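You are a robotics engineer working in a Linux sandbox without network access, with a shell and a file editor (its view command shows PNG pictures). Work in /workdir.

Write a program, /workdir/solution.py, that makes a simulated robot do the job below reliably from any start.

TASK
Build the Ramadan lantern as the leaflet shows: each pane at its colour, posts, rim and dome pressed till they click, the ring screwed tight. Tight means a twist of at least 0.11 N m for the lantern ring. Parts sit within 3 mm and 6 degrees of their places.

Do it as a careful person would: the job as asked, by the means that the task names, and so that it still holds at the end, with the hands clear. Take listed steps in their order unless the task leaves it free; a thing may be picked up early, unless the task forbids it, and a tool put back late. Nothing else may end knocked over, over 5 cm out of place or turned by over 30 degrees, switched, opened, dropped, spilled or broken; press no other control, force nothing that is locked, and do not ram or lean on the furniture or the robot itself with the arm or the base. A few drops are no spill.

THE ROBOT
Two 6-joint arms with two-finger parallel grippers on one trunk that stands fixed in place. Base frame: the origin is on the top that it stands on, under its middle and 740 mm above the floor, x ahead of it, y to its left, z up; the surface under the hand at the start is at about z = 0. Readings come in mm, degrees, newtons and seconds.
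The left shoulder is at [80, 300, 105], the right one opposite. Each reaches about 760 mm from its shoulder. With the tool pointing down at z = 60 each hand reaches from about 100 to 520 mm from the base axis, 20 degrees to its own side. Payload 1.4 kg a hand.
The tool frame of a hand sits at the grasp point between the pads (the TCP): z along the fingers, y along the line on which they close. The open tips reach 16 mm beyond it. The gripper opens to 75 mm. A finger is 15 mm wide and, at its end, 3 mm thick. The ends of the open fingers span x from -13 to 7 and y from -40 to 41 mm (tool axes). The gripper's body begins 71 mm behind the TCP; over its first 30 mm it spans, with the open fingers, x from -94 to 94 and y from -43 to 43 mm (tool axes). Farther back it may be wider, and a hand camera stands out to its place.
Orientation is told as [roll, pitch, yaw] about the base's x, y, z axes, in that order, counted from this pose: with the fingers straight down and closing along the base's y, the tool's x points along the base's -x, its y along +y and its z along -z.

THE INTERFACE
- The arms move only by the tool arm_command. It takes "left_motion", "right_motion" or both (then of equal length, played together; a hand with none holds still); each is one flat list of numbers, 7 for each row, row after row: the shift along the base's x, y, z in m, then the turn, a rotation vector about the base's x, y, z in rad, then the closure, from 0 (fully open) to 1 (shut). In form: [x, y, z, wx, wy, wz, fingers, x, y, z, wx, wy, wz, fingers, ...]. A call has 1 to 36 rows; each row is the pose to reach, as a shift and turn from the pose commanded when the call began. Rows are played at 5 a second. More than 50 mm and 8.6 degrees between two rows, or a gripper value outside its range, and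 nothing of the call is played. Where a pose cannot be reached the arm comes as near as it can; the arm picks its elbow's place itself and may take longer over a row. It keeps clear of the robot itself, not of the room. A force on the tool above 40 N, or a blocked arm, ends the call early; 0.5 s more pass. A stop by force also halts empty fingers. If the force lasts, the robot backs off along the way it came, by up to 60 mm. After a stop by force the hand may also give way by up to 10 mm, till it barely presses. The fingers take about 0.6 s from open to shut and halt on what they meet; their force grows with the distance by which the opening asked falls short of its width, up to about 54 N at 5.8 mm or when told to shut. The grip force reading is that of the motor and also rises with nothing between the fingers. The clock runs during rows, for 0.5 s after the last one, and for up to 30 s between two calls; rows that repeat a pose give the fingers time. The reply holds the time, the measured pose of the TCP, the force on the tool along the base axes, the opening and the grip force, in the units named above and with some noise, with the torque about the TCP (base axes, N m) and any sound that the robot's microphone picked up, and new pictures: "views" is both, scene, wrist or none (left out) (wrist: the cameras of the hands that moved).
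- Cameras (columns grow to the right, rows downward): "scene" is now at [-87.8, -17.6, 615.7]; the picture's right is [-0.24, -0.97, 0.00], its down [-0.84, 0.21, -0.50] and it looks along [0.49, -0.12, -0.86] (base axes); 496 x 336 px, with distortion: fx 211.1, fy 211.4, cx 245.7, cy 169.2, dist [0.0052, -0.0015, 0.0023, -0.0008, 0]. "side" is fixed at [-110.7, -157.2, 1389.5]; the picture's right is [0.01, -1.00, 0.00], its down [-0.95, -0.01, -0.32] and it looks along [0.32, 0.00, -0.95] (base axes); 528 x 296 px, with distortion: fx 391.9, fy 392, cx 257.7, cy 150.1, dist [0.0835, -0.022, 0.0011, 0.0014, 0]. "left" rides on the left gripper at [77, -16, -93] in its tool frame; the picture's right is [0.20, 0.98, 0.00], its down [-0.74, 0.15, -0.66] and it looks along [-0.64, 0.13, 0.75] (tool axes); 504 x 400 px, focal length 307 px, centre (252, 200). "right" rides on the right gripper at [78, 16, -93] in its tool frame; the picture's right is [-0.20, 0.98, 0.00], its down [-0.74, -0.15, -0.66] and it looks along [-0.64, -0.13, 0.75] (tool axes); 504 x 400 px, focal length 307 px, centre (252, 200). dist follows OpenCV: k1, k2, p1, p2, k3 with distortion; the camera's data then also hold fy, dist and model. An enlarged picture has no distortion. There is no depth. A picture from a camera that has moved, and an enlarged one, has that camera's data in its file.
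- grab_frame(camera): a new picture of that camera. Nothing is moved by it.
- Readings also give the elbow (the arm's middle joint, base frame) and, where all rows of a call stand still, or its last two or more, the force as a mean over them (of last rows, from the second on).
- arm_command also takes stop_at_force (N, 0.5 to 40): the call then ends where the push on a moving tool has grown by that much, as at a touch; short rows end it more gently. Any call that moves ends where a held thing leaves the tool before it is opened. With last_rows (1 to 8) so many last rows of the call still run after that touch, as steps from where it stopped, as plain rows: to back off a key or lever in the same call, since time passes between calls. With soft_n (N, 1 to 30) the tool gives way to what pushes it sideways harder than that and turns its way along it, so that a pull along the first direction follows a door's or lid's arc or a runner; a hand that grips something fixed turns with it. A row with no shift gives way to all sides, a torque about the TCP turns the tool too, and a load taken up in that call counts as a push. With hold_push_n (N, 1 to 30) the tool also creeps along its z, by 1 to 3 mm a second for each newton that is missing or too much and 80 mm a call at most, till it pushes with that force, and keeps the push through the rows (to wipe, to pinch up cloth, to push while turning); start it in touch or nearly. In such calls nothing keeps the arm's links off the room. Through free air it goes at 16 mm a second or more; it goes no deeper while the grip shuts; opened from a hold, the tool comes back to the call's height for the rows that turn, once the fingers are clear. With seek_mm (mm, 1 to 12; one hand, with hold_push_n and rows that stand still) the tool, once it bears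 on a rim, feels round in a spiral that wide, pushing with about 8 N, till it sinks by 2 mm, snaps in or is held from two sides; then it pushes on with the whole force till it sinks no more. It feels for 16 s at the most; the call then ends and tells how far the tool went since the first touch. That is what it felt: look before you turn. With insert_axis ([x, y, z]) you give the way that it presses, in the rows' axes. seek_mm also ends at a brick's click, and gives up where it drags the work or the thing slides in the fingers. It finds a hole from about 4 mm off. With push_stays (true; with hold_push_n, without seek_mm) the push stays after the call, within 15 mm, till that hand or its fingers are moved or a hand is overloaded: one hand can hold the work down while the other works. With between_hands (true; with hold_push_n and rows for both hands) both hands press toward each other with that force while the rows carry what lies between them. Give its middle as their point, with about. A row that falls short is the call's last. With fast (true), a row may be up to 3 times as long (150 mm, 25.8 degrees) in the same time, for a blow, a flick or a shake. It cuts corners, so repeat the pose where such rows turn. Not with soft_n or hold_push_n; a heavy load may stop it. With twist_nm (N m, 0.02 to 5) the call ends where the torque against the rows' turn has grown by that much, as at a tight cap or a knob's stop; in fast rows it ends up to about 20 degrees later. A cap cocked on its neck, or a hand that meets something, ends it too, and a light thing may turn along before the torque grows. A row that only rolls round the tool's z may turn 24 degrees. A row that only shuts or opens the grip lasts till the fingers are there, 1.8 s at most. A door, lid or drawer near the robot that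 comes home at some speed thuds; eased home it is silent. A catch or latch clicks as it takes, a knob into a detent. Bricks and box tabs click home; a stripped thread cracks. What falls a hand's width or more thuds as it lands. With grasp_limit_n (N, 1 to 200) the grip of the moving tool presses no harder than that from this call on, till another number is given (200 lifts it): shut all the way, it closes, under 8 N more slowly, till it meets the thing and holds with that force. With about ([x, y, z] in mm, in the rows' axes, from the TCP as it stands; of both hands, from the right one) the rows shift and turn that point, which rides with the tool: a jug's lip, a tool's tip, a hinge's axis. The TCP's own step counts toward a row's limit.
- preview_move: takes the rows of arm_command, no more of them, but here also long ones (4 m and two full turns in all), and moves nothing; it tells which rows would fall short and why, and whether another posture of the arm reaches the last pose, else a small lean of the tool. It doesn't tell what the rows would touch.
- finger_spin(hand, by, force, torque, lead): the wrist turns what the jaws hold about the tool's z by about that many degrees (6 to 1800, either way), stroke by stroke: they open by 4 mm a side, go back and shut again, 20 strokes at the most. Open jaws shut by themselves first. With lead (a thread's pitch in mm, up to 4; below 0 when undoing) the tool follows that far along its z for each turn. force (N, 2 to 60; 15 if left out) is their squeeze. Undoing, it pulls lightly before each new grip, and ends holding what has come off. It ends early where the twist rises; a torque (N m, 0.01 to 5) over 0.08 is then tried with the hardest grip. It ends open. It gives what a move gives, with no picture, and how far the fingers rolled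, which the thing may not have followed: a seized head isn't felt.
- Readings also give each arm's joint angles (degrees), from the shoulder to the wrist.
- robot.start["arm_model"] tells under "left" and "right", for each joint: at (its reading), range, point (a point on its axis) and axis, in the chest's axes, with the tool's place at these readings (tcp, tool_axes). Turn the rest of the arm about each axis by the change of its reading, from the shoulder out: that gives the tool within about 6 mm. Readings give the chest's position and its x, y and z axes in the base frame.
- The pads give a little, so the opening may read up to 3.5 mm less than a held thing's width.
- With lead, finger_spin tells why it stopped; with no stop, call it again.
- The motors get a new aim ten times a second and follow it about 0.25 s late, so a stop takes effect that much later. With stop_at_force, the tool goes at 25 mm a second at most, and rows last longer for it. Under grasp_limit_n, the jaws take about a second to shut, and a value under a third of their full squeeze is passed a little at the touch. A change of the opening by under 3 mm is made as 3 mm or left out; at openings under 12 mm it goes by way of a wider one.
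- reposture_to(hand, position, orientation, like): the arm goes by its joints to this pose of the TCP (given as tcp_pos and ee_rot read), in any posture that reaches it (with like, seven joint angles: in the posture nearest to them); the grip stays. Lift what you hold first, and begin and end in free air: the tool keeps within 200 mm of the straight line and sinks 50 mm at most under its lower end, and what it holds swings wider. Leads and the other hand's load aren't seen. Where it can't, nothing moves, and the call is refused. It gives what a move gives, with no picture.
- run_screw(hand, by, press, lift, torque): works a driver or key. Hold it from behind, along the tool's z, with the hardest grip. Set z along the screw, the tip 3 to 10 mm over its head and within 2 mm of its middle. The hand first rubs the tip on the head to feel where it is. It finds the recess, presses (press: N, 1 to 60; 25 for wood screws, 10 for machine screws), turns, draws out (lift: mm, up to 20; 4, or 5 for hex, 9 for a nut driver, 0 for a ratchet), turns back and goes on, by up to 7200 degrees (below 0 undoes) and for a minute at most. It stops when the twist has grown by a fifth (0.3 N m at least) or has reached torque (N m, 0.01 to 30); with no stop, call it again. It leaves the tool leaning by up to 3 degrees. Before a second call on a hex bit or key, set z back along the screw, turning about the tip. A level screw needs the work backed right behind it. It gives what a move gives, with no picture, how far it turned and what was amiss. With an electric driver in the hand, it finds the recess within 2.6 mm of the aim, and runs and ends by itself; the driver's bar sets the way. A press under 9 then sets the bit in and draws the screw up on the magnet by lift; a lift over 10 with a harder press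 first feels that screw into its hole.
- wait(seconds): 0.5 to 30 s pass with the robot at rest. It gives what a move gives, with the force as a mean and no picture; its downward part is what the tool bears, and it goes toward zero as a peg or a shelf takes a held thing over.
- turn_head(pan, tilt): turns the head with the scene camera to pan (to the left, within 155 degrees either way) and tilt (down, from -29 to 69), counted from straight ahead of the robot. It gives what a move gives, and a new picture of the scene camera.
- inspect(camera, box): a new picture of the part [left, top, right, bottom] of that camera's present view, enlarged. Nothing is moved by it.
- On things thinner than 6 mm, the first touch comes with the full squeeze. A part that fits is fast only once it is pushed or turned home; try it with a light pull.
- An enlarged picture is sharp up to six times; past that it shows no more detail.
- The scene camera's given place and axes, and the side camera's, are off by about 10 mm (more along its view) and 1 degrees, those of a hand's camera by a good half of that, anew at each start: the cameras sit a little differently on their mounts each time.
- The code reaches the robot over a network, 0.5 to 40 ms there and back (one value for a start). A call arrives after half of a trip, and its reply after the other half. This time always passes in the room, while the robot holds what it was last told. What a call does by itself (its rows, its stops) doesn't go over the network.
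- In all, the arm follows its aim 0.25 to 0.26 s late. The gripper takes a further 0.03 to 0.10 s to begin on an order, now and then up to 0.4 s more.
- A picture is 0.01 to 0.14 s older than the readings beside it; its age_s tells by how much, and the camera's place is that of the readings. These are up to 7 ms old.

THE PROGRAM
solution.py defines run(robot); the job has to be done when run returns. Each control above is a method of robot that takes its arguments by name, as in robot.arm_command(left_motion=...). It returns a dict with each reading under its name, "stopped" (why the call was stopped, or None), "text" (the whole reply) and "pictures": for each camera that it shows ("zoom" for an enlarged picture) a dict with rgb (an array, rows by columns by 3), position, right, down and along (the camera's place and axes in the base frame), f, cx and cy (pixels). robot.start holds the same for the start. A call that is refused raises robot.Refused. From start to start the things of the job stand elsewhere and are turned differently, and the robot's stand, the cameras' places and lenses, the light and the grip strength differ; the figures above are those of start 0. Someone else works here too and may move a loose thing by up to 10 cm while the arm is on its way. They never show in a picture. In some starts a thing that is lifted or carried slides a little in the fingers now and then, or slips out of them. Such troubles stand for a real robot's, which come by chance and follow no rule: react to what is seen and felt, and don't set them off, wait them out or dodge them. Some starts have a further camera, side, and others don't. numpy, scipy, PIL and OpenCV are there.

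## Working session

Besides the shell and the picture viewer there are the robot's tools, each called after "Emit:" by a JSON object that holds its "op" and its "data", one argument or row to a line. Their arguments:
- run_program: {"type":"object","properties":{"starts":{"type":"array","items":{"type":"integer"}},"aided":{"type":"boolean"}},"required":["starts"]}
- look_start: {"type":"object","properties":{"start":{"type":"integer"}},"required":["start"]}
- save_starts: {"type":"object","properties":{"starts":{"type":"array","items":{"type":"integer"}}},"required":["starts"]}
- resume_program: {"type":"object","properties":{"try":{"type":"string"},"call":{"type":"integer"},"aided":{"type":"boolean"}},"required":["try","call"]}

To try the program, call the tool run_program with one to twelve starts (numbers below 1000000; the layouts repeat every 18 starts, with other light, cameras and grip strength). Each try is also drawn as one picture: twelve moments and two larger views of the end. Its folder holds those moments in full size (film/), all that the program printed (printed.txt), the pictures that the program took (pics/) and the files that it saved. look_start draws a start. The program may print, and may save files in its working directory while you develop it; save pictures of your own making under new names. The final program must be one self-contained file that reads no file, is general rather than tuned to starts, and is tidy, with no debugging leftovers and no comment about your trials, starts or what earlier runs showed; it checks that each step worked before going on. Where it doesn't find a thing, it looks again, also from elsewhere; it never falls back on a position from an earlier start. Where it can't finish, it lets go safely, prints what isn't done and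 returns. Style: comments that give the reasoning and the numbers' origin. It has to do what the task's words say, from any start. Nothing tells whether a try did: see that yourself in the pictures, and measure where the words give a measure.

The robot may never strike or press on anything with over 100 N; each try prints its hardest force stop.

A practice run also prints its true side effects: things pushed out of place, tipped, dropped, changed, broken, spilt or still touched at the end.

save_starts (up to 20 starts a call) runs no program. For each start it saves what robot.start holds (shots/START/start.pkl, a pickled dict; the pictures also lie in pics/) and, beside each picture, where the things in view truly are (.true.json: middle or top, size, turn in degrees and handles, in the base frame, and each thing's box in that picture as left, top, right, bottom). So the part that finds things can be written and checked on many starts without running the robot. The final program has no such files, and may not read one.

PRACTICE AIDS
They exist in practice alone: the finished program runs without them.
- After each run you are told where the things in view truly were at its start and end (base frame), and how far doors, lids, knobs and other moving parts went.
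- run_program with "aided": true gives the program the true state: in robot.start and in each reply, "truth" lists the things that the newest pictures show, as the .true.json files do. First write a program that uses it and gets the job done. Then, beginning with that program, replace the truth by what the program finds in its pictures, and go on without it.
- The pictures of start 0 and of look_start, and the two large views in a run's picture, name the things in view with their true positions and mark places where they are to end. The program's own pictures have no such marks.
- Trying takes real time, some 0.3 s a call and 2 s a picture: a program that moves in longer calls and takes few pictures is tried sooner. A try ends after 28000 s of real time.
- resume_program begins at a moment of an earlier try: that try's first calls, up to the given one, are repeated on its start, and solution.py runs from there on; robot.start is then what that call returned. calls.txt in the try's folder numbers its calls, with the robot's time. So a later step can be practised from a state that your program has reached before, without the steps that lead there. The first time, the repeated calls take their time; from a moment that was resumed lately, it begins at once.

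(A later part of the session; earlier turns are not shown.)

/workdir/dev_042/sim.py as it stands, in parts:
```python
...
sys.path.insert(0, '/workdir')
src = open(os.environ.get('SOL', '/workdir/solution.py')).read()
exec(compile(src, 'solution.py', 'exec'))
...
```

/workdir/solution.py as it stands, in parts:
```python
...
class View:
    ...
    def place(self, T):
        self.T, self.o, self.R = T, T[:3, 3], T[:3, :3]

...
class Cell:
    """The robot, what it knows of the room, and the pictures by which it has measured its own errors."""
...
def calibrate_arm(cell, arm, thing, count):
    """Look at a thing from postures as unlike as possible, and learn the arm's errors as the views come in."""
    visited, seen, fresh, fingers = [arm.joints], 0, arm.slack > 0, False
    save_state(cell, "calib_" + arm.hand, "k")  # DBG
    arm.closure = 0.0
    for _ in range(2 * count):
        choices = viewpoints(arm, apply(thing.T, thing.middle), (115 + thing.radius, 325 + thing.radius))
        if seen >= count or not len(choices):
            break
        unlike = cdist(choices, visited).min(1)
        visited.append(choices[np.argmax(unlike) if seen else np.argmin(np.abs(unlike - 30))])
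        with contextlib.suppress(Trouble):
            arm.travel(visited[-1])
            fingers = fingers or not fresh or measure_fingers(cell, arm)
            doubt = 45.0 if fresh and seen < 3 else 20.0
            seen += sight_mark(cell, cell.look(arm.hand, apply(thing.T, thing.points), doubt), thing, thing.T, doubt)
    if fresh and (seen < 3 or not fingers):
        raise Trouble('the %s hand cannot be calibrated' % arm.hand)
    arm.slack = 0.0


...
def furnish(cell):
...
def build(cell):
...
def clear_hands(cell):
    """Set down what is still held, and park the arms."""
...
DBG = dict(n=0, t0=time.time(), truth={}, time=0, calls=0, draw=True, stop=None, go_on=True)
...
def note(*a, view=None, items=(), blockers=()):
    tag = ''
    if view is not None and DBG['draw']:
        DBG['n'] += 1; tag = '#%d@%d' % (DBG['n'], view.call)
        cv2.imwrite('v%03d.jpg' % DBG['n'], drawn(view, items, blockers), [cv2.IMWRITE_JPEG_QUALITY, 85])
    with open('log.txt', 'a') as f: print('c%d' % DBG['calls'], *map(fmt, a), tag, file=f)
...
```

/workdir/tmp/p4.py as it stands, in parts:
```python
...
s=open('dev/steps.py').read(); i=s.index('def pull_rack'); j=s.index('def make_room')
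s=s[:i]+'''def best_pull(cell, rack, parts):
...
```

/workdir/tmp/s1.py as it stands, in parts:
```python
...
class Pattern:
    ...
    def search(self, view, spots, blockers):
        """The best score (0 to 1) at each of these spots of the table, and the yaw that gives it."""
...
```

```bash
cd /workdir && cat dev/geo.py dev/parts.py
```

```text
import collections
import contextlib
import functools
import itertools
import math

import cv2
import numpy as np
from scipy.optimize import linear_sum_assignment
from scipy.sparse.csgraph import dijkstra
from scipy.spatial import ConvexHull
from scipy.spatial.distance import cdist
from scipy.spatial.transform import Rotation as Rot

# ---------------------------------------------------------------- poses (mm, degrees, 4 x 4 matrices)

X, Y, Z = np.eye(3)


def shifted(x=0.0, y=0.0, z=0.0):
    T = np.zeros(np.broadcast(x, y, z).shape + (4, 4)) + np.eye(4)
    T[..., 0, 3], T[..., 1, 3], T[..., 2, 3] = x, y, z
    return T


def about(i, j, degrees):
    a = np.radians(degrees)
    T = np.zeros(np.shape(a) + (4, 4)) + np.eye(4)
    T[..., i, i] = T[..., j, j] = np.cos(a)
    T[..., j, i] = np.sin(a)
    T[..., i, j] = -T[..., j, i]
    return T


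def rx(a):
    return about(1, 2, a)


def ry(a):
    return about(2, 0, a)


def rz(a):
    return about(0, 1, a)


def pose(R=None, p=(0, 0, 0)):
    T = shifted(*p)
    if R is not None:
        T[:3, :3] = R[:3, :3]
    return T


def inv(T):
    return pose(T[:3, :3].T, -T[:3, :3].T @ T[:3, 3])


def apply(T, P):
    return np.asarray(P, float) @ T[:3, :3].T + T[:3, 3]


def turn(w):
    return Rot.from_rotvec(w).as_matrix()


def turn_between(A, B):
    """Rotation vector (rad, base axes) that takes the axes of A to those of B."""
    return Rot.from_matrix(B[:3, :3] @ A[:3, :3].T).as_rotvec()


def small(x):
    """The pose of a shift (mm) and a rotation vector (degrees)."""
    return pose(turn(np.radians(x[3:6])), x[:3])


def sixes(T):
    return np.r_[T[:3, 3], Rot.from_matrix(T[:3, :3]).as_rotvec(degrees=True)]


def norm(v):
    return float(np.linalg.norm(v))


def unit(v):
    return np.asarray(v, float) / max(norm(v), 1e-12)


def wrap(a, period=360.0):
    return (a + period / 2) % period - period / 2


def heading(v):
    return math.degrees(math.atan2(v[1], v[0]))


def level(T):
    """The same place and heading, flat on the table."""
    return shifted(*T[:2, 3]) @ rz(heading(T[:, 0]))


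def angle(a, b):
    return math.degrees(math.acos(np.clip(unit(a) @ unit(b), -1, 1)))


def ramp(x, lo, hi):
    return np.clip((x - lo) / (hi - lo), 0, 1)


# ---------------------------------------------------------------- the arms' kinematics
# Lengths and ranges are those of robot.start["arm_model"]. The angles are counted so that both arms
# share one chain: turn, shoulder, elbow, wrist pitch, wrist lean (0 in mid range) and roll.

SIDE = {'left': 1.0, 'right': -1.0}
LIMITS = np.array([[-148, 148], [-88, 118], [20, 175], [-88, 88], [-88, 88], [-118, 118.0]])
DOWN = ry(180.0)
WRIST = np.array([-44.0, 0.0, -166.3])
UPPER, FORE, FORE_RISE, DROP = 264.0, 245.0, 60.0, 74.0


def links(hand, q):
    """The frames of the six links; the last one is the tool's. q may be a stack of postures."""
    q = np.asarray(q, float)
    a = shifted(60, 300 * SIDE[hand], 105) @ rz(q[..., 0])
    b = a @ shifted(20) @ ry(q[..., 1])
    c = b @ shifted(z=UPPER) @ ry(q[..., 2])
    d = c @ shifted(-FORE_RISE, 0, FORE) @ ry(q[..., 3])
    e = d @ shifted(z=DROP) @ DOWN @ rx(q[..., 4])
    return a, b, c, d, e, e @ rz(q[..., 5]) @ DOWN @ shifted(*-WRIST)


def fk(hand, q):
    return links(hand, q)[5]


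def ik(hand, T):
    """Joint angles for a tool pose or a stack of them; out of reach the elbow comes out beyond its range."""
    w = T[..., :3, 3] + T[..., :3, :3] @ WRIST - [60, 300 * SIDE[hand], 105]
    q1 = np.degrees(np.arctan2(w[..., 1], w[..., 0]))
    M = rz(-q1) @ T @ DOWN
    pitch = np.arctan2(M[..., 0, 2], M[..., 2, 2])
    r = np.hypot(w[..., 0], w[..., 1]) - 20 + DROP * np.sin(pitch)
    h = w[..., 2] + DROP * np.cos(pitch)
    fore = math.hypot(FORE, FORE_RISE)
    bend = np.arccos(np.clip((r * r + h * h - UPPER ** 2 - fore ** 2) / (2 * UPPER * fore), -1, 1))
    q2 = np.arctan2(r, h) - np.arctan2(fore * np.sin(bend), UPPER + fore * np.cos(bend))
    q3 = bend + math.atan2(FORE_RISE, FORE)
    rest = [q2, q3, math.pi + pitch - q2 - q3, np.arcsin(np.clip(-M[..., 1, 2], -1, 1)),
            np.arctan2(M[..., 1, 0], M[..., 1, 1])]
    return np.stack([q1] + [np.degrees(a) for a in rest], -1)


def margin(q):
    return np.minimum(q - LIMITS[:, 0], LIMITS[:, 1] - q).min(-1)


def jacobian(hand, q):
    """Shift of the TCP (mm) and turn of the tool (rad) for one radian of each joint."""
    frames = links(hand, q)
    tcp = frames[5][:3, 3]
    axes = [frames[0][:3, 2]] + [f[:3, 1] for f in frames[1:4]] + [frames[4][:3, 0], frames[4][:3, 2]]
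    points = [f[:3, 3] for f in frames[:5]] + [frames[4][:3, 3]]
    return np.array([np.r_[np.cross(a, tcp - p), a] for a, p in zip(axes, points)]).T


# ---------------------------------------------------------------- the lantern's parts
# All sizes (mm) were measured in enlarged pictures of the parts. Each part's origin is the middle of its
# underside, and the corners of the six-sided ones lie on its x axis.

COLOURS = ('red', 'green', 'blue')
BASE_TOP, BASE_SIDE, WELL_FLOOR, WELL_SIDE = 30.4, 61.2, 16.3, 11.6     # the well is the candle's socket
SLOT_OUT, PIN_OUT, PIN_TOP = 48.4, 56.4, 38.0
PANE_HEIGHT, POST_HEIGHT, POST_PIN = 102.0, 90.0, 8.0
RIM_PLATE, COLLAR_TOP, COLLAR_OUT = 6.0, 16.0, 36.0
KNOB_TOP, STUD_TOP, CROWN_HEIGHT = 76.5, 98.0, 12.0
RING_LOOP = 32.4
RACK_PLACES = np.arange(100, -101, -40)
RACK_FLOOR = 5.0
RING_ENTRY = 9.5        # how far above its seat the ring meets the stud's tip


def base_model(marks=()):
    model = [Piece('gold', lathe([(77, 0), (77, 5.8), (72.7, 16.4)], 6)),
             Piece('gold', lathe([(70.7, 16.4), (70.7, BASE_TOP)], 6))]
    for k, colour in enumerate(marks):
        model += [Piece(colour, block((52.85, 61.5), (-18, 18), (30.7,)), Z).placed(rz(60 * k + 30)),
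                  Piece(colour, block((61.5,), (-18, 18), (18.6, 30.7)), X).placed(rz(60 * k + 30))]
    return model


def pane_model(colour):
    """Seen at a grazing angle a pane mirrors the room, so each face is a patch that counts only where it shows well."""
    corners = block((-21, 21), (-2, 2), (0, PANE_HEIGHT))
    return [Piece(colour, corners, rough=True)] \
        + [Piece(colour, corners[corners @ n == (corners @ n).max()], n) for n in (X, -X, Y, -Y, Z)]


def six_walls(outer, inner, bottom, top):
    return [Piece('gold', np.vstack([circle(r, z, 6, 60 * k)[:2] for r in (outer, inner) for z in (bottom, top)]))
            for k in range(6)]


def dome_model():
    profile = np.array([(49.2, 12), (52.4, 18), (48.2, 32.6), (33.5, 48.4), (13.5, 61)])
    model = [Piece('gold', lathe([(49.2, 0), profile[0]], 6)), Piece('gold', lathe(profile, 6)),
             Piece('gold', lathe([(11.9, 61), (11.9, KNOB_TOP)])),
             Piece('gold', lathe([(2.8, KNOB_TOP), (2.8, STUD_TOP - 1), (1.8, STUD_TOP)], 16))]
    for band, size in ((1, 4.1), (2, 3.0)):     # a dark dot sits in the middle of each face of two bands
        low, high = (np.array([r * math.sqrt(0.75), 0, z]) for r, z in profile[band:band + 2])
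        axes = np.array([Y, unit(high - low), np.cross(Y, unit(high - low))])
        dot = Piece('gap', circle(size, 0.3, 12) @ axes + (low + high) / 2, axes[2])
        model += [dot.placed(rz(30 + 60 * k)) for k in range(6)]
    return model


def crown_model(on_table):
    """On the table its sides are lost in its own shadow, and only the top is good to measure by."""
    return [Piece('teal', lathe(profile), rough=on_table) for profile in ([(13.5, 0), (13.5, 1.5)], [(13, 1.5), (17, 4), (17, CROWN_HEIGHT)])] \
        + [Piece('teal face', circle(17, CROWN_HEIGHT), Z), Piece('bore', circle(3.4, CROWN_HEIGHT, 16), Z)]


def ring_model():
    tube = apply(shifted(15.8) @ rx(90), circle(2.9, 0, 12))
    arc = Piece('gold', np.vstack([tube, apply(rz(15), tube)]))
    nut = [Piece('gold', lathe([(11.2, 0), (11.2, 11.4), (4, 17.4)], 24)),
           Piece('gold face', circle(11.1, 0), -Z), Piece('bore', circle(3.4, 0, 16), -Z)]
    return nut + [arc.placed(shifted(z=RING_LOOP) @ rx(90) @ rz(15 * k)) for k in range(24)]


POST = [Piece('brass', lathe([(5.5, 0), (5.5, POST_HEIGHT)], 24)),
        Piece('brass', lathe([(2.3, POST_HEIGHT), (2.3, 95.5), (0.8, POST_HEIGHT + POST_PIN)], 12))]
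CANDLE = [Piece('wax', lathe([(11, 0), (11, 58)])), Piece('white', circle(11, 58), Z)]
RIM = six_walls(69.25, 40.25, 0, RIM_PLATE) + six_walls(42.8, 40.25, RIM_PLATE, COLLAR_TOP)
PANE_RACK = [Piece('wood', block((-32, 32), (-116.5, 116.5), (0, 22)))]
POST_RACK = [Piece('wood', block((-23.7, 23.7), (-118, 118), (0, 27.7)))]
LEAFLET = [Piece('paper', [(x + t, y, z) for y in (-212, 212) for x, z in ((0, 0), (80, 294)) for t in (0, 1)])]
```

```bash
cd /workdir && cat dev/see.py
```

```text
# ---------------------------------------------------------------- shapes

def circle(r, z, n=36, phase=0.0):
    a = np.radians(np.arange(n) * 360.0 / n + phase)
    return np.stack([r * np.cos(a), r * np.sin(a), np.full(n, float(z))], 1)


def lathe(profile, n=36):
    return np.vstack([circle(r, z, n) for r, z in profile])


def block(x, y, z):
    return np.array([[a, b, c] for a in x for b in y for c in z], float)


class Piece:
    """A convex lump of one colour or, given a normal, a flat patch on a lump's surface.

    A rough piece covers what lies behind it, but its outline is not good enough to measure by."""

    def __init__(self, colour, points, normal=None, rough=False):
        self.colour, self.points, self.normal, self.rough = colour, np.asarray(points, float), normal, rough

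    def placed(self, T):
        normal = None if self.normal is None else T[:3, :3] @ self.normal
        return Piece(self.colour, apply(T, self.points), normal, self.rough)

    def faces(self):
        return np.unique(ConvexHull(self.points).equations.round(5), axis=0)

    def hides(self, eye, points, grow):
        """Whether the lump, grown by so many mm, lies between the eye and each of the points."""
        height = self.faces[:, :3] @ eye + self.faces[:, 3] - grow
        rate = (points - eye) @ self.faces[:, :3].T
        t = -height / np.where(rate == 0, 1e-9, rate)
        enter = np.where(rate < 0, t, 0).max(1)
        return enter < np.minimum(np.where(rate >= 0, t, 1).min(1), 1)

    def gap(self, points):
        """How far the points (3 x n) are from the lump at least."""
        return np.maximum((self.faces[:, :3] @ points + self.faces[:, 3:]).max(0), box_gap(points, self.points))


def box_gap(points, cloud):
    beyond = np.maximum(cloud.min(0)[:, None] - points, points - cloud.max(0)[:, None])
    return np.sqrt(np.sum(np.maximum(beyond, 0) ** 2, 0)) + np.minimum(beyond.max(0), 0)


def hidden(eye, points, blockers, grow=1.0):
    """Which of the points this eye cannot see for the blockers, a list of (pieces, pose)."""
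    out = np.zeros(len(points), bool)
    for pieces, T in blockers:
        back = inv(T)
        origin, local = apply(back, eye), apply(back, points)
        for q in pieces:
            if q.normal is None:
                out |= q.hides(origin, local, grow)
    return out


# ---------------------------------------------------------------- pictures

def pale(u, v):
    return ramp(-np.abs(u - 0.08), -0.26, -0.17) * ramp(-np.abs(v - 0.1), -0.36, -0.25)


# How much a pixel looks like each material, from u = ln(R/G), v = ln(G/B) and l = ln(brightness), all
# counted from the table's own grey. Brass has u 0.3 and v 0.9, wood 0.3 and 0.45; wax and the walls
# are only 0.2 warmer (u + v) than the table, and the leaflet's paper 0.12.
MATERIALS = {
    'gold': lambda u, v, l: ramp(v + 0.4 * u, 0.38, 0.78) * ramp(u, -0.35, -0.1) * ramp(v - u, -0.5, -0.1),
    'brass': lambda u, v, l: ramp(v - 0.5 * u, 0.3, 0.55) * ramp(u, -0.35, -0.1),
    'wood': lambda u, v, l: ramp(u + v, 0.25, 0.6) * ramp(u, 0.05, 0.15) * ramp(-np.abs(v - u - 0.15), -0.6, -0.3),
    'red': lambda u, v, l: ramp(u - 0.6 * v, 0.04, 0.55),
    'green': lambda u, v, l: ramp(-u, -0.04, 0.35) * ramp(v, 0.0, 0.2),
    'blue': lambda u, v, l: ramp(-v - 0.4 * u, -0.03, 0.5),
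    'teal': lambda u, v, l: ramp(-u, 0.0, 0.3) * ramp(v, -0.5, -0.3) * ramp(-v, -0.5, -0.3),
    'wax': lambda u, v, l: ramp(u + v, -0.03, 0.2) * pale(u, v) * ramp(l, -1.1, -0.7),
    'white': lambda u, v, l: ramp(l, -0.3, 0.7) * pale(u, v),
    'pale': lambda u, v, l: pale(u, v),
    'paper': lambda u, v, l: ramp(u + v, 0.03, 0.1) * ramp(-u - v, -0.21, -0.14),
    'wall': lambda u, v, l: ramp(u + v, 0.13, 0.19) * ramp(-u - v, -0.5, -0.4),
    'table': lambda u, v, l: ramp(-np.abs(u + v - 0.02), -0.15, -0.09) * pale(u, v),
    'glass': lambda u, v, l: np.max([MATERIALS[colour](u, v, l) for colour in ('red', 'green', 'blue')], 0),
    'gap': lambda u, v, l: 1 - MATERIALS['gold'](u, v, l),
    'bore': lambda u, v, l: ramp(-l, 0.3, 2.5),
    'dark': lambda u, v, l: ramp(-l, -0.1, 1.1) * ramp(-np.abs(u) - np.abs(v), -0.8, -0.5),
}
WAXY = ['wax', 'white']
TABLE_SPOTS = block(np.arange(80, 420, 10), np.arange(-400, 400, 10), (0,))


class View:
    """One picture with its camera; T is that camera's pose, and the arms in it are its blockers."""

    def __init__(self, pic, T, blockers=(), grey=(0.04, 0.05, 4.9)):
        self.place(T)
        self.blockers = list(blockers)
        self.f, self.c = float(pic['f']), np.array([pic['cx'], pic['cy']], float)
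        self.rgb = cv2.GaussianBlur(np.asarray(pic['rgb'], np.float32), (0, 0), 0.8)
        self.h, self.w = self.rgb.shape[:2]
        logs = np.log(self.rgb + 3.0)
        uvl = np.dstack([logs[..., 0] - logs[..., 1], logs[..., 1] - logs[..., 2], logs.mean(2)])
        spots = self.project(TABLE_SPOTS)
        spots = spots[self.inside(spots)]
        seen = sample(uvl, spots) if len(spots) else np.zeros((0, 3))
        seen = seen[(np.abs(seen[:, :2] - 0.05).max(1) < 0.17) & (seen[:, 2] > 4.35)]
        self.grey = np.median(seen, 0) if len(seen) > 40 else np.array(grey)
        self.uvl = (uvl - self.grey).astype(np.float16)
        self.maps = {}

    def place(self, T):
        self.T, self.o, self.R = T, T[:3, 3], T[:3, :3]

    def map(self, colour):
        if colour not in self.maps:
            self.maps[colour] = MATERIALS[colour.split()[0]](*np.moveaxis(self.uvl.astype(np.float32), 2, 0)).astype(np.float32)
        return self.maps[colour]

    def project(self, P):
        d = (np.asarray(P, float) - self.o) @ self.R
        return self.c + self.f * d[..., :2] / np.maximum(d[..., 2:], 1.0)

    def depth(self, P):
        return (np.asarray(P, float) - self.o) @ self.R[:, 2]

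    def inside(self, uv, border=2):
        return (uv[..., 0] > border) & (uv[..., 0] < self.w - 1 - border) & \
               (uv[..., 1] > border) & (uv[..., 1] < self.h - 1 - border)

    def mask(self, clouds, grow=0):
        """Where the convex hulls of these point clouds lie in the picture."""
        m = np.zeros((self.h, self.w), np.uint8)
        for P in clouds:
            P = P[self.depth(P) > 5]
            if len(P) > 2:
                hull = cv2.convexHull(np.clip(self.project(P), -2e4, 2e4).astype(np.float32))
                cv2.fillConvexPoly(m, np.round(hull * 8).astype(np.int32), 1, shift=3)
        if grow >= 1:
            k = 2 * int(grow) + 1
            m = cv2.dilate(m, cv2.getStructuringElement(cv2.MORPH_ELLIPSE, (k, k)))
        return m


def sample(image, uv):
    flat = np.asarray(uv, np.float32).reshape(-1, 2)
    grid = np.resize(flat, (len(flat) // 512 + 1, 512, 2))     # remap takes no side over 32767
    out = cv2.remap(image, grid[..., 0], grid[..., 1], cv2.INTER_LINEAR, borderMode=cv2.BORDER_REPLICATE)
    return out.reshape((-1,) + image.shape[2:])[:len(flat)].reshape(np.shape(uv)[:-1] + image.shape[2:])


def outline(view, model, T, blockers=(), spacing=5.0):
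    """Points (in the part's frame) on the borders of the model's colours as this view sees them.

    Returns the points, their outward normals in the picture and their colours."""
    eye = apply(inv(T), view.o)
    pieces = [q for q in model if q.normal is None or q.normal @ unit(eye - q.points.mean(0)) > 0.18]
    world = [apply(T, q.points) for q in pieces]
    # Where the model borders on its own colour, there is no edge to be seen.
    around = list(zip(pieces, world)) + [(q, apply(B, q.points)) for lumps, B in blockers for q in lumps]
    own = {c: view.mask([P for q, P in around if q.colour == c]) for c in {q.colour for q in pieces}}
    patches = view.mask([P for q, P in zip(pieces, world) if q.normal is not None], 3)
    points, normals, colours = [np.zeros((0, 3))], [np.zeros((0, 2))], []
    for q, P in zip(pieces, world):
        depth = view.depth(P)
        if q.rough or depth.min() < 8:
            continue
        uv = view.project(P)
        ring = cv2.convexHull(uv.astype(np.float32), returnPoints=False).ravel()
        nxt = np.roll(ring, -1)
        side = uv[nxt] - uv[ring]
        length = np.maximum(np.linalg.norm(side, axis=1), 1e-9)
        ends = np.cumsum(length)
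        step = np.clip(ends[-1] / 24, 2.0, max(spacing, ends[-1] / 2000))
        s = np.arange(step / 2, ends[-1], step)
        k = np.searchsorted(ends, s)
        a = 1 - (ends[k] - s) / length[k]
        i, j = ring[k], nxt[k]
        b = (a * depth[i] / (a * depth[i] + (1 - a) * depth[j]))[:, None]
        at = uv[i] + a[:, None] * side[k]
        n = np.stack([side[k, 1], -side[k, 0]], 1) / length[k, None]
        n *= np.sign(np.sum(n * (at - uv.mean(0)), 1))[:, None]
        keep = view.inside(at, 5)
        at, n, spots = at[keep], n[keep], ((1 - b) * q.points[i] + b * q.points[j])[keep]
        px, out = np.round(at).astype(int), np.round(at + 2.5 * n).astype(int)
        keep = own[q.colour][out[:, 1], out[:, 0]] == 0
        if q.normal is None:
            keep &= patches[px[:, 1], px[:, 0]] == 0
        points.append(spots[keep])
        normals.append(n[keep])
        colours += [q.colour] * int(keep.sum())
    points = np.vstack(points)
    keep = ~hidden(view.o, apply(T, points[:, :3]), view.blockers + list(blockers))
    keep &= ~hidden(eye, points[:, :3], [(model, np.eye(4))], -0.6)
    return points[keep], np.vstack(normals)[keep], np.array(colours, object)[keep]


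def find_edges(view, uv, n, colours, reach):
    """Along each normal, how far off the material really ends (px), and how clearly (0 to 1)."""
    reach = int(math.ceil(reach))
    s = np.arange(-reach - 3, reach + 4)
    along = np.stack([-n[:, 1], n[:, 0]], 1)
    grid = uv[:, None, None] + s[None, :, None, None] * n[:, None, None] \
        + np.array([-1.5, 0, 1.5])[None, None, :, None] * along[:, None, None]
    m = np.zeros(grid.shape[:2], np.float32)
    for c in set(colours):
        m[colours == c] = sample(view.map('pale' if c in WAXY else c), grid[colours == c]).mean(2)

    def sides(a):
        return (a[:, :-6] + a[:, 1:-5] + a[:, 2:-4]) / 3, (a[:, 4:-2] + a[:, 5:-1] + a[:, 6:]) / 3

    # A flat face is evenly lit, so its outer edge, or that of a bore in it, is where the shade departs from its own.
    logs = np.log(sample(view.rgb, grid).mean(2) + 3.0)
    face, bore = np.array([c.endswith('face') for c in colours], bool), colours == 'bore'

    def departure(rows, end):
        return ramp(np.linalg.norm(logs[rows] - logs[rows, end].mean(1, keepdims=True), axis=2), 0.08, 0.3)

    m[face] = ramp(m[face, :3].mean(1, keepdims=True), 0, 0.5) * (1 - departure(face, slice(3)))
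    m[bore] = departure(bore, slice(-3, None))
    # Before a ground of its own colour, a part shows only by a change of shade. That counts for less on
    # shiny parts, but it is all there is to tell wax from the table and the walls.
    inner, outer = sides(m)
    shade = np.linalg.norm(np.subtract(*sides(logs)), axis=2)
    step = np.maximum(inner - outer, np.where(np.isin(colours, WAXY), 1, 0.3)[:, None] * np.minimum(inner, outer) * ramp(shade, 0.05, 0.45))
    step[~view.inside(grid[:, 3:-3, 1], 3)] = 0
    best = np.argmax(step * (1 - 0.4 * (s[3:-3] / reach) ** 2), 1)
    clear = step[np.arange(len(uv)), best]
    off = s[3:-3][best].astype(float)
    # The fine place comes from the plain colours, where blur is symmetric.
    t = np.arange(-4, 4.5, 0.5)
    for _ in range(2):
        rgb = sample(view.rgb, uv[:, None] + (off[:, None] + t)[..., None] * n[:, None])
        a, b = rgb[:, :3].mean(1), rgb[:, -3:].mean(1)
        share = np.einsum('ijk,ik->ij', rgb[:, 3:-3] - b[:, None], a - b) / (np.sum((a - b) ** 2, 1)[:, None] + 1e-3)
        off += np.clip(0.5 * (np.clip(share, 0, 1) - 0.5).sum(1), -1.0, 1.0)
    return off, clear


def best_shift(view, uv, n, colours, radius, blur):
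    """The shift of the whole outline (px) at which most of it lies on its material's border."""
    step = max(1.0, blur / 1.5, radius / 30)
    g = np.arange(-radius, radius + step, step)
    shifts = np.stack(np.meshgrid(g, g), -1).reshape(-1, 2)
    score = np.zeros(len(shifts))
    every = max(1, len(uv) // 150)
    uv, n, colours = uv[::every], n[::every], colours[::every]
    for c in set(colours):
        m = cv2.GaussianBlur(view.map(c), (0, 0), blur / 1.5)
        at, d = uv[colours == c][:, None] + shifts, blur * n[colours == c][:, None]
        contrast = np.clip(sample(m, at - d) - sample(m, at + d), 0, 1)
        if c in WAXY:
            logs = cv2.GaussianBlur(np.log(view.rgb + 3.0), (0, 0), blur / 3)
            shade = np.linalg.norm(sample(logs, at - d / 2) - sample(logs, at + d / 2), axis=2)
            contrast = 0.3 * contrast + ramp(shade, 0.03, 0.2) * sample(view.map('pale'), at - d)
        score += contrast.sum(0)
    score *= 1 - 0.25 * np.sum(shifts ** 2, 1) / radius ** 2
    return shifts[np.argmax(score)]


class Body:
    """A model whose pose T is to be fitted to pictures.

    shift (mm) and tilt (degrees) tell how far the guess may be off, along and about the axes of frame. After the
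    fit, shown tells how many of its outline points were in sight, count and share how many of them lie on true
    edges, and cov how sure the pose is."""

    def __init__(self, model, guess, shift, tilt, frame=None, blockers=()):
        self.model, self.guess, self.blockers = model, guess, blockers
        self.frame = guess if frame is None else frame
        self.sigma = np.concatenate([np.broadcast_to(shift, 3), np.radians(np.broadcast_to(tilt, 3))])
        self.middle = np.vstack([q.points for q in model]).mean(0)
        self.x, self.shown, self.count, self.share, self.cov = np.zeros(6), 0, 0, 0.0, None

    @property
    def motion(self):
        return self.frame @ pose(turn(self.x[3:]), self.x[:3]) @ inv(self.frame)

    @property
    def T(self):
        return small(sixes(self.motion @ self.guess))       # this keeps rounding from skewing the axes

    def begin_at(self, T):
        """Start the fit from this pose, while the guess stays what the result is drawn to."""
        self.x = sixes(inv(self.frame) @ T @ inv(self.guess) @ self.frame) * np.r_[1, 1, 1, np.radians([1, 1, 1])]
        return self

    def rates(self, points, directions):
        """How far each of the six freedoms carries these points along these directions."""
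        d = directions @ self.frame[:3, :3]
        return np.c_[d, np.cross(apply(inv(self.frame), points) - self.x[:3], d)]

    def good(self, share=0.5, count=25):
        return self.share >= share and self.count >= count


def adjust(bodies, edges, width):
    """Least squares for the bodies' poses, in which edges much more than width mm off lose their say."""
    sigma = np.concatenate([b.sigma for b in bodies])
    for _ in range(4):
        H, g = np.diag(sigma ** -2.0), -np.concatenate([b.x for b in bodies]) / sigma ** 2
        for view, body, carrier, spots, n, target, weight in edges:
            eye = view.T if carrier is None else carrier.motion @ view.T
            P = apply(body.T, spots)
            d = apply(inv(eye), P)
            r = np.sum((target - view.c - view.f * d[:, :2] / d[:, 2:]) * n, 1)
            k = view.f / d[:, 2]
            dP = k[:, None] * np.c_[n, -np.sum(n * d[:, :2], 1) / d[:, 2]] @ eye[:3, :3].T
            J = np.hstack([b.rates(P, dP) * ((b is body) - (b is carrier)) for b in bodies])
            # Neighbouring points share their errors, so each counts as if it were good to 1.5 px only,
            # or to 0.4 mm where that is more: the models are no better.
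            w = weight / (1 + (r / np.maximum(0.6, width * k)) ** 2) ** 2 / np.maximum(1.5, 0.4 * k) ** 2
            H, g = H + J.T @ (J * w[:, None]), g + J.T @ (w * r)
        cov = np.linalg.inv(H)
        for i, (b, dx) in enumerate(zip(bodies, (cov @ g).reshape(-1, 6))):
            b.x = np.r_[b.x[:3] + dx[:3], Rot.from_matrix(turn(dx[3:]) @ turn(b.x[3:])).as_rotvec()]
            b.cov = cov[6 * i:6 * i + 6, 6 * i:6 * i + 6]


def fit_together(sights, search=0.0, reach=3.0):
    """Move bodies until their outlines lie on the edges in the views.

    Each sight is a view, a body seen in it, and None or another body that carries the view's camera along.
    search (mm) is how far to look for a body as a whole, reach (mm) how far for each edge."""
    bodies = list(dict.fromkeys(body for sight in sights for body in sight[1:] if body))
    for part in (None,) * (search > 0) + (1.0, 1.0, 0.6, 0.35, 0.2, 0.0):
        edges, hits = [], {body: [] for body in bodies}
        for view, body, carrier in sights:
            T = body.T if carrier is None else inv(carrier.motion) @ body.T
            spots, n, colours = outline(view, body.model, T, body.blockers)
            if len(spots) < 6:
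                continue
            uv = view.project(apply(T, spots))
            k = view.f / max(view.depth(apply(T, body.middle)), 60.0)
            if part is None:
                move = best_shift(view, uv, n, colours, search * k, max(1.5, 0.6 * reach * k))
                edges.append((view, body, carrier, spots, n, uv + move, 0.2))
            else:
                off, clear = find_edges(view, uv, n, colours, max(3.0, reach * part * k))
                edges.append((view, body, carrier, spots, n, uv + off[:, None] * n, ramp(clear, 0.1, 0.35)))
                hits[body] += list((clear > 0.17) & (np.abs(off) < max(1.2, 0.4 * k)))
        adjust(bodies, edges, 1e3 if part is None else max(0.7 * reach * part, 0.25))
    for body in bodies:
        body.shown, body.count = len(hits[body]), int(np.sum(hits[body]))
        body.share = body.count / max(body.shown, 1)


def fit(views, model, guess, shift=10.0, tilt=3.0, search=0.0, frame=None, blockers=(), reach=3.0):
    body = Body(model, guess, shift, tilt, frame, blockers)
    fit_together([(view, body, None) for view in views], search, reach)
    return body
```

```bash
cd /workdir && cat > dev/head.py <<'E'
"""Builds the Ramadan lantern in the leaflet's order: candle, panes, posts, rim, dome, crown and ring.

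The arms are soft and their readings are off by millimetres, so nothing is placed by the readings alone:
  - The robot first measures its own errors, by looking at things on the table with all three cameras.
  - Each part is found by fitting its outline to pictures, and seen once more just before it is taken.
  - Over the lantern, the held part and the lantern are fitted in the same pictures. The part is rubbed into its
    opening and pressed till the microphone hears its click; then it is let go and seen to sit in its place.
  - A step that fails is begun again, once the part has been found anew.
"""
E
cat > dev/main.py <<'E'
def run(robot):
    cell = Cell(robot)
    furnish(cell)
    try:
        build(cell)
        print('The lantern is built.')
    except Trouble as trouble:
        missing = [part.name for part in cell.parts if part.holder is not cell.base]
        print('Giving up: %s. Not done: %s.' % (trouble, ', '.join(missing + ['tightening the ring'])))
    finally:
        clear_hands(cell)
E
cat > final.py <<'E'
import ast, re, sys, collections
src = ''.join(open('dev/%s.py' % n).read() for n in 'head geo see body parts room arm cell find skills steps main'.split())
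lines = src.split('\n'); drop = set()
for node in ast.walk(ast.parse(src)):
    if isinstance(node, ast.Expr) and isinstance(node.value, ast.Call) and getattr(node.value.func, 'id', '') in ('note', 'save_state'):
        drop |= set(range(node.lineno - 1, node.end_lineno))
out = '\n'.join(l for k, l in enumerate(lines) if k not in drop and not l.endswith('# DBG')).rstrip('\n') + '\n'
out = re.sub(r'\n{4,}', '\n\n\n', out)
tree = ast.parse(out); assert 'DBG' not in out and 'note(' not in out
open(sys.argv[1] if len(sys.argv) > 1 else 'solution.py', 'w').write(out)
names = collections.Counter(n.id for n in ast.walk(tree) if isinstance(n, ast.Name) and isinstance(n.ctx, ast.Load))
attrs = collections.Counter(n.attr for n in ast.walk(tree) if isinstance(n, ast.Attribute) and isinstance(n.ctx, ast.Load))
for n in ast.walk(tree):
    if isinstance(n, (ast.FunctionDef, ast.ClassDef)) and not names[n.name] and not attrs[n.name] and n.name not in ('run', '__init__'): print('unused def', n.name)
    if isinstance(n, ast.Attribute) and isinstance(n.ctx, ast.Store) and not attrs[n.attr]: print('unused attr', n.attr, n.lineno)
    if isinstance(n, ast.FunctionDef):
        loads = {m.id for m in ast.walk(n) if isinstance(m, ast.Name) and isinstance(m.ctx, ast.Load)}
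        for m in ast.walk(n):
            name = m.id if isinstance(m, ast.Name) and isinstance(m.ctx, ast.Store) else m.arg if isinstance(m, ast.arg) else None
            if name and name not in loads and name not in ('_', 'self'): print('unused local', n.name, name, m.lineno)
for n in tree.body:
    for m in ast.walk(n) if isinstance(n, (ast.Assign, ast.Import, ast.ImportFrom)) else ():
        name = m.id if isinstance(m, ast.Name) and isinstance(m.ctx, ast.Store) else (m.asname or m.name) if isinstance(m, ast.alias) else None
        if name and not names[name]: print('unused global', name)
import builtins
defined = {n.id for n in ast.walk(tree) if isinstance(n, ast.Name) and isinstance(n.ctx, ast.Store)} | {n.arg for n in ast.walk(tree) if isinstance(n, ast.arg)} | {n.name for n in ast.walk(tree) if isinstance(n, (ast.FunctionDef, ast.ClassDef, ast.ExceptHandler))} | {m.asname or m.name for m in ast.walk(tree) if isinstance(m, ast.alias)} | set(dir(builtins))
print('undefined', set(names) - defined)
print(len(out.split('\n')), 'lines; long:', [(k + 1, len(l)) for k, l in enumerate(out.split('\n')) if len(l) > 130])
E
python3 final.py tmp/final_try.py
```

```text
undefined set()
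2498 lines; long: [(399, 140), (650, 144), (743, 134), (909, 136), (1856, 135), (2399, 143), (2401, 162)]
```

```bash
cd /workdir && python3 - <<'E'
import ast
src = ''.join(open('dev/%s.py' % n).read() for n in 'geo see body parts room arm cell find skills steps'.split())
S=set()
for node in ast.walk(ast.parse(src)):
    if isinstance(node, ast.Call) and getattr(node.func,'id','')=='note':
        S|={ast.unparse(m.func) for m in ast.walk(node) if isinstance(m,ast.Call)}
print(sorted(S))
E
grep -n "# DBG" dev/*.py | cut -c1-150; for n in 399 650 743 909 1856 2399 2401; do sed -n ${n}p tmp/final_try.py; done
```

```text
['apply', 'cell.calibrate', 'getattr', 'hand_yaw', 'ik', 'inv', 'len', 'list', 'list(shortlist).index', 'note', 'np.array', 'np.degrees', 'np.sort', 'np.trace', 'offset', 'others', 'round', 'scores.argmax', 'scores.max', 'sixes', 'sunk', 'tool', 'turning_range', 'twist', 'where']
dev/cell.py:171:    save_state(cell, "calib_" + arm.hand, "k")  # DBG
dev/skills.py:268:        body.sights = sights  # DBG
dev/skills.py:273:    views = [v for v, _, m in body.sights[2::2] if not v.place(m.motion @ v.T)]  # DBG
    step = np.maximum(inner - outer, np.where(np.isin(colours, WAXY), 1, 0.3)[:, None] * np.minimum(inner, outer) * ramp(shade, 0.05, 0.45))
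    return [Piece('teal', lathe(profile), rough=on_table) for profile in ([(13.5, 0), (13.5, 1.5)], [(13, 1.5), (17, 4), (17, CROWN_HEIGHT)])] \
    radii = np.broadcast_to(radii * 1.15 + arm.slack + (25 if arm.other.station is PARKED else np.clip(2 * radii, 6, 25)), gaps.shape)
        self.force, self.torque = (np.array(reply.get(self.hand + key, np.zeros(3)), float) for key in ('_contact_force', '_ft_torque'))
        raise Trouble('the %s %s' % (part.name, 'has not clicked' if part.clicks and not part.clicked else 'is not seen in its place'))
        Part('crown', crown_model(True), 24, shifted(z=crown_foot), set_crown, crown, [hold(lambda t: on_axis(3.5, t), (-10, 0, 15), 50, 34)]),
             [hold(lambda t: shifted(z=6) @ rx(102) @ rz([90, -90])[:, None] @ held_at((0, 0, 0), t, (1, 0, 11)), (-15, 0, 15, 30), 36, 22.4)], rests=[rx(-102)])]
```

```bash
cd /workdir && cat tmp/fin.py; python3 tmp/fin.py 042 | cut -c1-230 | head -30
```

```text
import sys,glob,ast,numpy as np
R=[];TT=[]
for d in sorted(glob.glob('/workdir/runs/%s_start*'%sys.argv[1])):
    L=[l for l in open(d+'/truth.txt').read().split('\n') if l]; T=ast.literal_eval(L[-1][L[-1].index('['):])
    posts=np.array([t[1] for t in T if t[0]=='lantern post' and t[1][2]>70]); b=[t for t in T if t[0]=='lantern base'][0]
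    c=np.mean([t[1][:2] for t in T if t[0] in('lantern base','lantern rim','lantern post')],0) if len(posts)==6 else np.array(b[1][:2])
    r=[]
    for t in T:
        if t[0].endswith('pane') and t[1][2]>60:
            v=np.array(t[1][:2])-c; a=np.degrees(np.arctan2(v[1],v[0])); da=(a-b[2]-30+30)%60-30; r.append(np.hypot(*v).round(1)); TT.append(np.radians(da)*49)
    R+=r; print(d[-2:],*r,[(t[0][8:],t[1][2]) for t in T if t[0][8:] in('ring','dome')])
print(np.histogram(R,np.arange(45,53,.5))); print(np.round(np.sort(TT)[[0,1,2,-3,-2,-1]],1))
73 48.0 51.0 51.0 48.0 47.9 48.0 []
76 48.1 48.4 48.0 48.5 48.7 48.2 []
77 46.2 48.1 48.2 48.2 45.9 45.8 []
79 45.9 48.1 48.2 45.5 45.5 45.5 []
80 48.9 49.1 46.0 48.6 45.1 48.6 []
82 48.3 48.3 48.7 48.6 45.9 47.7 []
83 48.4 45.8 45.6 48.6 48.7 46.3 []
85 51.0 45.8 48.8 51.1 48.5 48.3 []
86 45.7 48.7 45.4 48.3 45.4 45.9 []
87 48.6 48.9 51.0 48.1 48.6 48.3 []
88 50.9 51.1 48.2 48.4 48.5 48.0 []
89 48.5 48.3 48.4 48.6 48.8 48.7 []
(array([ 3, 12,  3,  0,  0,  2, 24, 20,  1,  0,  0,  1,  6,  0,  0]), array([45. , 45.5, 46. , 46.5, 47. , 47.5, 48. , 48.5, 49. , 49.5, 50. ,
       50.5, 51. , 51.5, 52. , 52.5]))
[-1.2 -1.  -0.9  0.6  0.7  1. ]
```

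```bash
cd /workdir && tail -n 3 runs/042_start80/truth.txt | cut -c1-900; ls runs/042_start80 | grep -v "^v\|^m\|^s0\|^s1" | head -20; grep -n "LEFT.*pane" runs/042_start80/log.txt | cut -c1-140
```

```text
952 [('lantern base', [206.0, 17.0, 19.0], -63.0, [154.0, 133.0, 38.0]), ('lantern candle', [206.0, 17.0, 45.0], 54.0, [22.0, 22.0, 58.0]), ('red pane', [162.0, -5.0, 67.0], -63.0, [42.0, 4.0, 102.0]), ('green pane', [203.0, -32.0, 67.0], -3.0, [42.0, 4.0, 102.0]), ('blue pane', [167.0, 42.0, 67.0], -123.0, [42.0, 4.0, 102.0]), ('red pane', [249.0, 39.0, 67.0], -63.0, [42.0, 4.0, 102.0]), ('green pane', [208.0, 62.0, 67.0], -3.0, [42.0, 4.0, 102.0]), ('blue pane', [246.0, -10.0, 67.0], -123.0, [42.0, 4.0, 102.0]), ('lantern crown', [205.0, 16.0, 208.0], -42.0, [34.0, 34.0, 12.0]), ('lantern post', [180.0, 67.0, 79.0], -123.0, [11.0, 11.0, 98.0]), ('lantern post', [150.0, 20.0, 79.0], -142.0, [11.0, 11.0, 98.0]), ('lantern post', [236.0, 64.0, 79.0], -92.0, [11.0, 11.0, 98.0]), ('lantern post', [175.0, -30.0, 79.0], -74.0, [11.0, 11.0, 98.0]), ('lantern post', [261.0, 14.0, 79.0], -25.0, 
953 [('lantern base', [206.0, 17.0, 19.0], -63.0, [154.0, 133.0, 38.0]), ('lantern candle', [206.0, 17.0, 45.0], 54.0, [22.0, 22.0, 58.0]), ('red pane', [162.0, -5.0, 67.0], -63.0, [42.0, 4.0, 102.0]), ('green pane', [203.0, -32.0, 67.0], -3.0, [42.0, 4.0, 102.0]), ('blue pane', [167.0, 42.0, 67.0], -123.0, [42.0, 4.0, 102.0]), ('red pane', [249.0, 39.0, 67.0], -63.0, [42.0, 4.0, 102.0]), ('green pane', [208.0, 62.0, 67.0], -3.0, [42.0, 4.0, 102.0]), ('blue pane', [246.0, -10.0, 67.0], -123.0, [42.0, 4.0, 102.0]), ('lantern crown', [205.0, 16.0, 208.0], -42.0, [34.0, 34.0, 12.0]), ('lantern post', [180.0, 67.0, 79.0], -123.0, [11.0, 11.0, 98.0]), ('lantern post', [150.0, 20.0, 79.0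], -142.0, [11.0, 11.0, 98.0]), ('lantern post', [236.0, 64.0, 79.0], -92.0, [11.0, 11.0, 98.0]), ('lantern post', [175.0, -30.0, 79.0], -74.0, [11.0, 11.0, 98.0]), ('lantern post', [261.0, 14.0, 79.0], -25.0, 
954 [('lantern base', [206.0, 17.0, 19.0], -63.0, [154.0, 133.0, 38.0]), ('lantern candle', [206.0, 17.0, 45.0], 54.0, [22.0, 22.0, 58.0]), ('red pane', [162.0, -5.0, 67.0], -63.0, [42.0, 4.0, 102.0]), ('green pane', [203.0, -32.0, 67.0], -3.0, [42.0, 4.0, 102.0]), ('blue pane', [167.0, 42.0, 67.0], -123.0, [42.0, 4.0, 102.0]), ('red pane', [249.0, 39.0, 67.0], -63.0, [42.0, 4.0, 102.0]), ('green pane', [208.0, 62.0, 67.0], -3.0, [42.0, 4.0, 102.0]), ('blue pane', [246.0, -10.0, 67.0], -123.0, [42.0, 4.0, 102.0]), ('lantern crown', [205.0, 16.0, 208.0], -42.0, [34.0, 34.0, 12.0]), ('lantern post', [180.0, 67.0, 79.0], -123.0, [11.0, 11.0, 98.0]), ('lantern post', [150.0, 20.0, 79.0], -142.0, [11.0, 11.0, 98.0]), ('lantern post', [236.0, 64.0, 79.0], -92.0, [11.0, 11.0, 98.0]), ('lantern post', [175.0, -30.0, 79.0], -74.0, [11.0, 11.0, 98.0]), ('lantern post', [261.0, 14.0, 79.0], -25.0, 
calls.txt
film
film.png
joints.txt
log.txt
pics
printed.txt
prof.txt
solution.py
truth.txt
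226:c223 LEFT blue pane [0.26 0.2 0.36 1.33 -0.63 0.92] 0.93 170 
267:c252 LEFT green pane [-0.22 -0.01 0.3 -0.15 -0.09 0.05] 0.99 217 
317:c287 LEFT red pane [-0.07 0.07 0.02 -0.07 -0.18 0.28] 0.96 89 
366:c323 LEFT red pane [-0.1 -0.13 0.35 1.13 -0.38 -0.35] 0.96 168 
407:c353 LEFT green pane [0.9 0.1 -1.6 2.9 0.5 0.1] 0.98 61 
464:c394 LEFT blue pane [1 -1.4 -4.9 -1.5 -1.4 -4.5] 0.74 61 
```

```bash
cd /workdir && cat > tmp/lean.py <<'E'
import sys,glob,ast,re,numpy as np
for d in sorted(glob.glob('/workdir/runs/%s_start*'%sys.argv[1])):
    TT={int(l.split()[0]):ast.literal_eval(l[l.index('['):]) for l in open(d+'/truth.txt') if l.strip()}
    log=open(d+'/log.txt').read().split('\n'); last=TT[max(TT)]
    b=[t for t in last if t[0]=='lantern base'][0]
    seen=[]; out=[]
    low=None
    for l in log:
        if ' lowered ' in l: low=l
        m=re.match(r'c(\d+) LEFT (\w+) pane \[(.*?)\]',l)
        if not m: continue
        c=int(m[1]); 
        def panes(T):
            B=[t for t in T if t[0]=='lantern base']
            if not B: return {}
            B=B[0]; o={}
            for t in T:
                v=np.array(t[1][:2])-B[1][:2]
                if t[0].endswith('pane') and np.hypot(*v)<56 and t[1][2]<70: o[int((np.degrees(np.arctan2(v[1],v[0]))-B[2])%360//60)]=np.hypot(*v)-48.4
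            return o
        P={}
        for k in range(c-2,c+1):
            if k in TT: P.update(panes(TT[k]))
        new=[k for k in P if k not in seen]; seen+=new
        if not new: continue
        k=new[0]; E=panes(last).get(k,np.nan)
        lo=np.array(re.search(r'\[(.*?)\]',low)[1].split(),float)
        out.append('%+.0f/%+.0f(y%+.1f r%+.1f t%+.1f s%+.1f)'%(P[k],E,lo[1],lo[3],lo[1]-np.radians(lo[3])*90,float(m[3].split()[3])))
    print(d[-2:],*out)
E
python3 tmp/lean.py 042
```

```text
73 +1/-0(y-1.1 r-0.1 t-0.9 s-0.3) -0/-0(y-0.6 r-0.1 t-0.5 s-0.5) -1/+3(y+0.8 r+0.2 t+0.5 s+0.3) -0/-1(y-1.5 r-0.2 t-1.2 s-0.6) +1/+3(y-1.3 r-0.5 t-0.5 s-0.9) -1/-0(y+0.0 r+0.1 t-0.2 s-1.0)
76 +1/-1(y+0.8 r+0.2 t+0.5 s+0.3) +1/-0(y-0.5 r-0.1 t-0.3 s-0.1) +2/-0(y+1.4 r-0.0 t+1.4 s-2.3) +0/-0(y-0.3 r+0.1 t-0.4 s-0.4) -1/+1(y-1.9 r-0.3 t-1.4 s+2.1) +0/+0(y+0.9 r+0.8 t-0.4 s-0.4)
77 -2/-2(y+1.6 r+0.7 t+0.6 s+3.2) +1/-0(y-2.6 r-0.5 t-1.8 s+0.1) -2/-2(y-0.1 r+0.0 t-0.2 s+2.9) -2/-0(y-0.1 r+0.0 t-0.2 s-2.6) -2/-2(y-1.6 r-0.4 t-1.0 s+2.3) +0/-1(y+1.1 r+0.2 t+0.8 s+0.2)
79 -1/-0(y-2.0 r-0.2 t-1.7 s+1.8) +3/-3(y-1.0 r-0.4 t-0.4 s+2.7) +0/-3(y+0.9 r+0.0 t+0.9 s-1.0) +0/-1(y-1.6 r-0.4 t-0.9 s-0.9) -1/-3(y-1.5 r-0.3 t-1.0 s+1.0) -2/-3(y-2.1 r-0.2 t-1.8 s-2.1)
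80 -1/-0(y+0.8 r+0.5 t+0.0 s+1.3) -0/+1(y-1.1 r-0.3 t-0.6 s-0.1) +0/-0(y+0.4 r+0.0 t+0.3 s-0.1) +1/+1(y-0.0 r+0.1 t-0.1 s+1.1) -1/-3(y-0.8 r-0.4 t-0.2 s+2.9) -2/-2(y+1.3 r+0.5 t+0.5 s-1.5)
82 -0/-0(y+0.2 r-0.2 t+0.5 s+0.7) -1/+0(y-1.9 r-0.4 t-1.2 s+1.4) +1/-1(y-0.7 r-0.2 t-0.5 s+1.2) -1/+0(y-0.9 r-0.1 t-0.7 s+2.3) +1/-3(y-0.2 r-0.4 t+0.5 s+0.4) -0/+0(y-0.5 r-0.2 t-0.3 s+0.2)
83 -2/+0(y+0.5 r+0.5 t-0.3 s+2.2) +1/+1(y+0.6 r-0.3 t+1.1 s-0.1) -1/-2(y+0.6 r+0.2 t+0.2 s+1.2) +2/-3(y-2.8 r-0.8 t-1.5 s-0.8) -1/-0(y-1.1 r-0.3 t-0.6 s+1.2) -0/-3(y+1.4 r+0.3 t+0.9 s-1.2)
85 -0/+3(y-0.5 r-0.3 t+0.0 s-0.0) -0/+0(y-0.3 r+0.2 t-0.6 s-0.4) -1/+0(y-0.3 r+0.0 t-0.4 s-1.7) -0/-0(y-0.6 r-0.1 t-0.4 s+0.2) -1/-3(y-0.2 r+0.2 t-0.5 s-1.8) +1/+3(y-1.0 r+0.3 t-1.4 s+0.2)
86 -1/-2(y-0.4 r+0.1 t-0.5 s+0.7) +1/+1(y-0.1 r-0.1 t+0.1 s+0.8) -0/-0(y+0.2 r+0.2 t-0.1 s-0.2) -1/-3(y-0.8 r+0.1 t-1.0 s-1.0) -1/-3(y-1.6 r-0.7 t-0.5 s+2.1) -2/-3(y+1.4 r-0.0 t+1.4 s-2.1)
87 +0/-1(y-0.9 r+0.3 t-1.3 s-0.4) +1/+2(y+0.7 r-0.1 t+0.8 s+1.5) -1/+0(y-0.3 r-0.0 t-0.2 s+2.7) -2/+1(y-0.7 r+0.0 t-0.7 s-2.0) -0/+0(y-0.9 r-0.3 t-0.4 s+0.3) +1/+1(y-0.9 r-0.2 t-0.7 s+0.5)
88 +1/-0(y-0.9 r+0.2 t-1.2 s+0.2) -1/+2(y+0.7 r+0.1 t+0.6 s+1.2) +1/+3(y-0.4 r-0.2 t-0.0 s+1.6) -0/-0(y+1.6 r+0.3 t+1.1 s+0.4) -1/+0(y+1.1 r+0.2 t+0.7 s-0.2) -0/-0(y-1.8 r-0.5 t-1.0 s+0.3)
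89 +1/+1(y+1.5 r-0.0 t+1.5 s+0.5) +1/+0(y+1.3 r+0.6 t+0.3 s+0.3) -1/+0(y+0.7 r+0.3 t+0.2 s-0.6) -1/+0(y+0.4 r+0.2 t+0.1 s+1.1) -0/-0(y+0.8 r+0.1 t+0.6 s+0.7) -0/-0(y+1.1 r+0.1 t+0.9 s-0.1)
```

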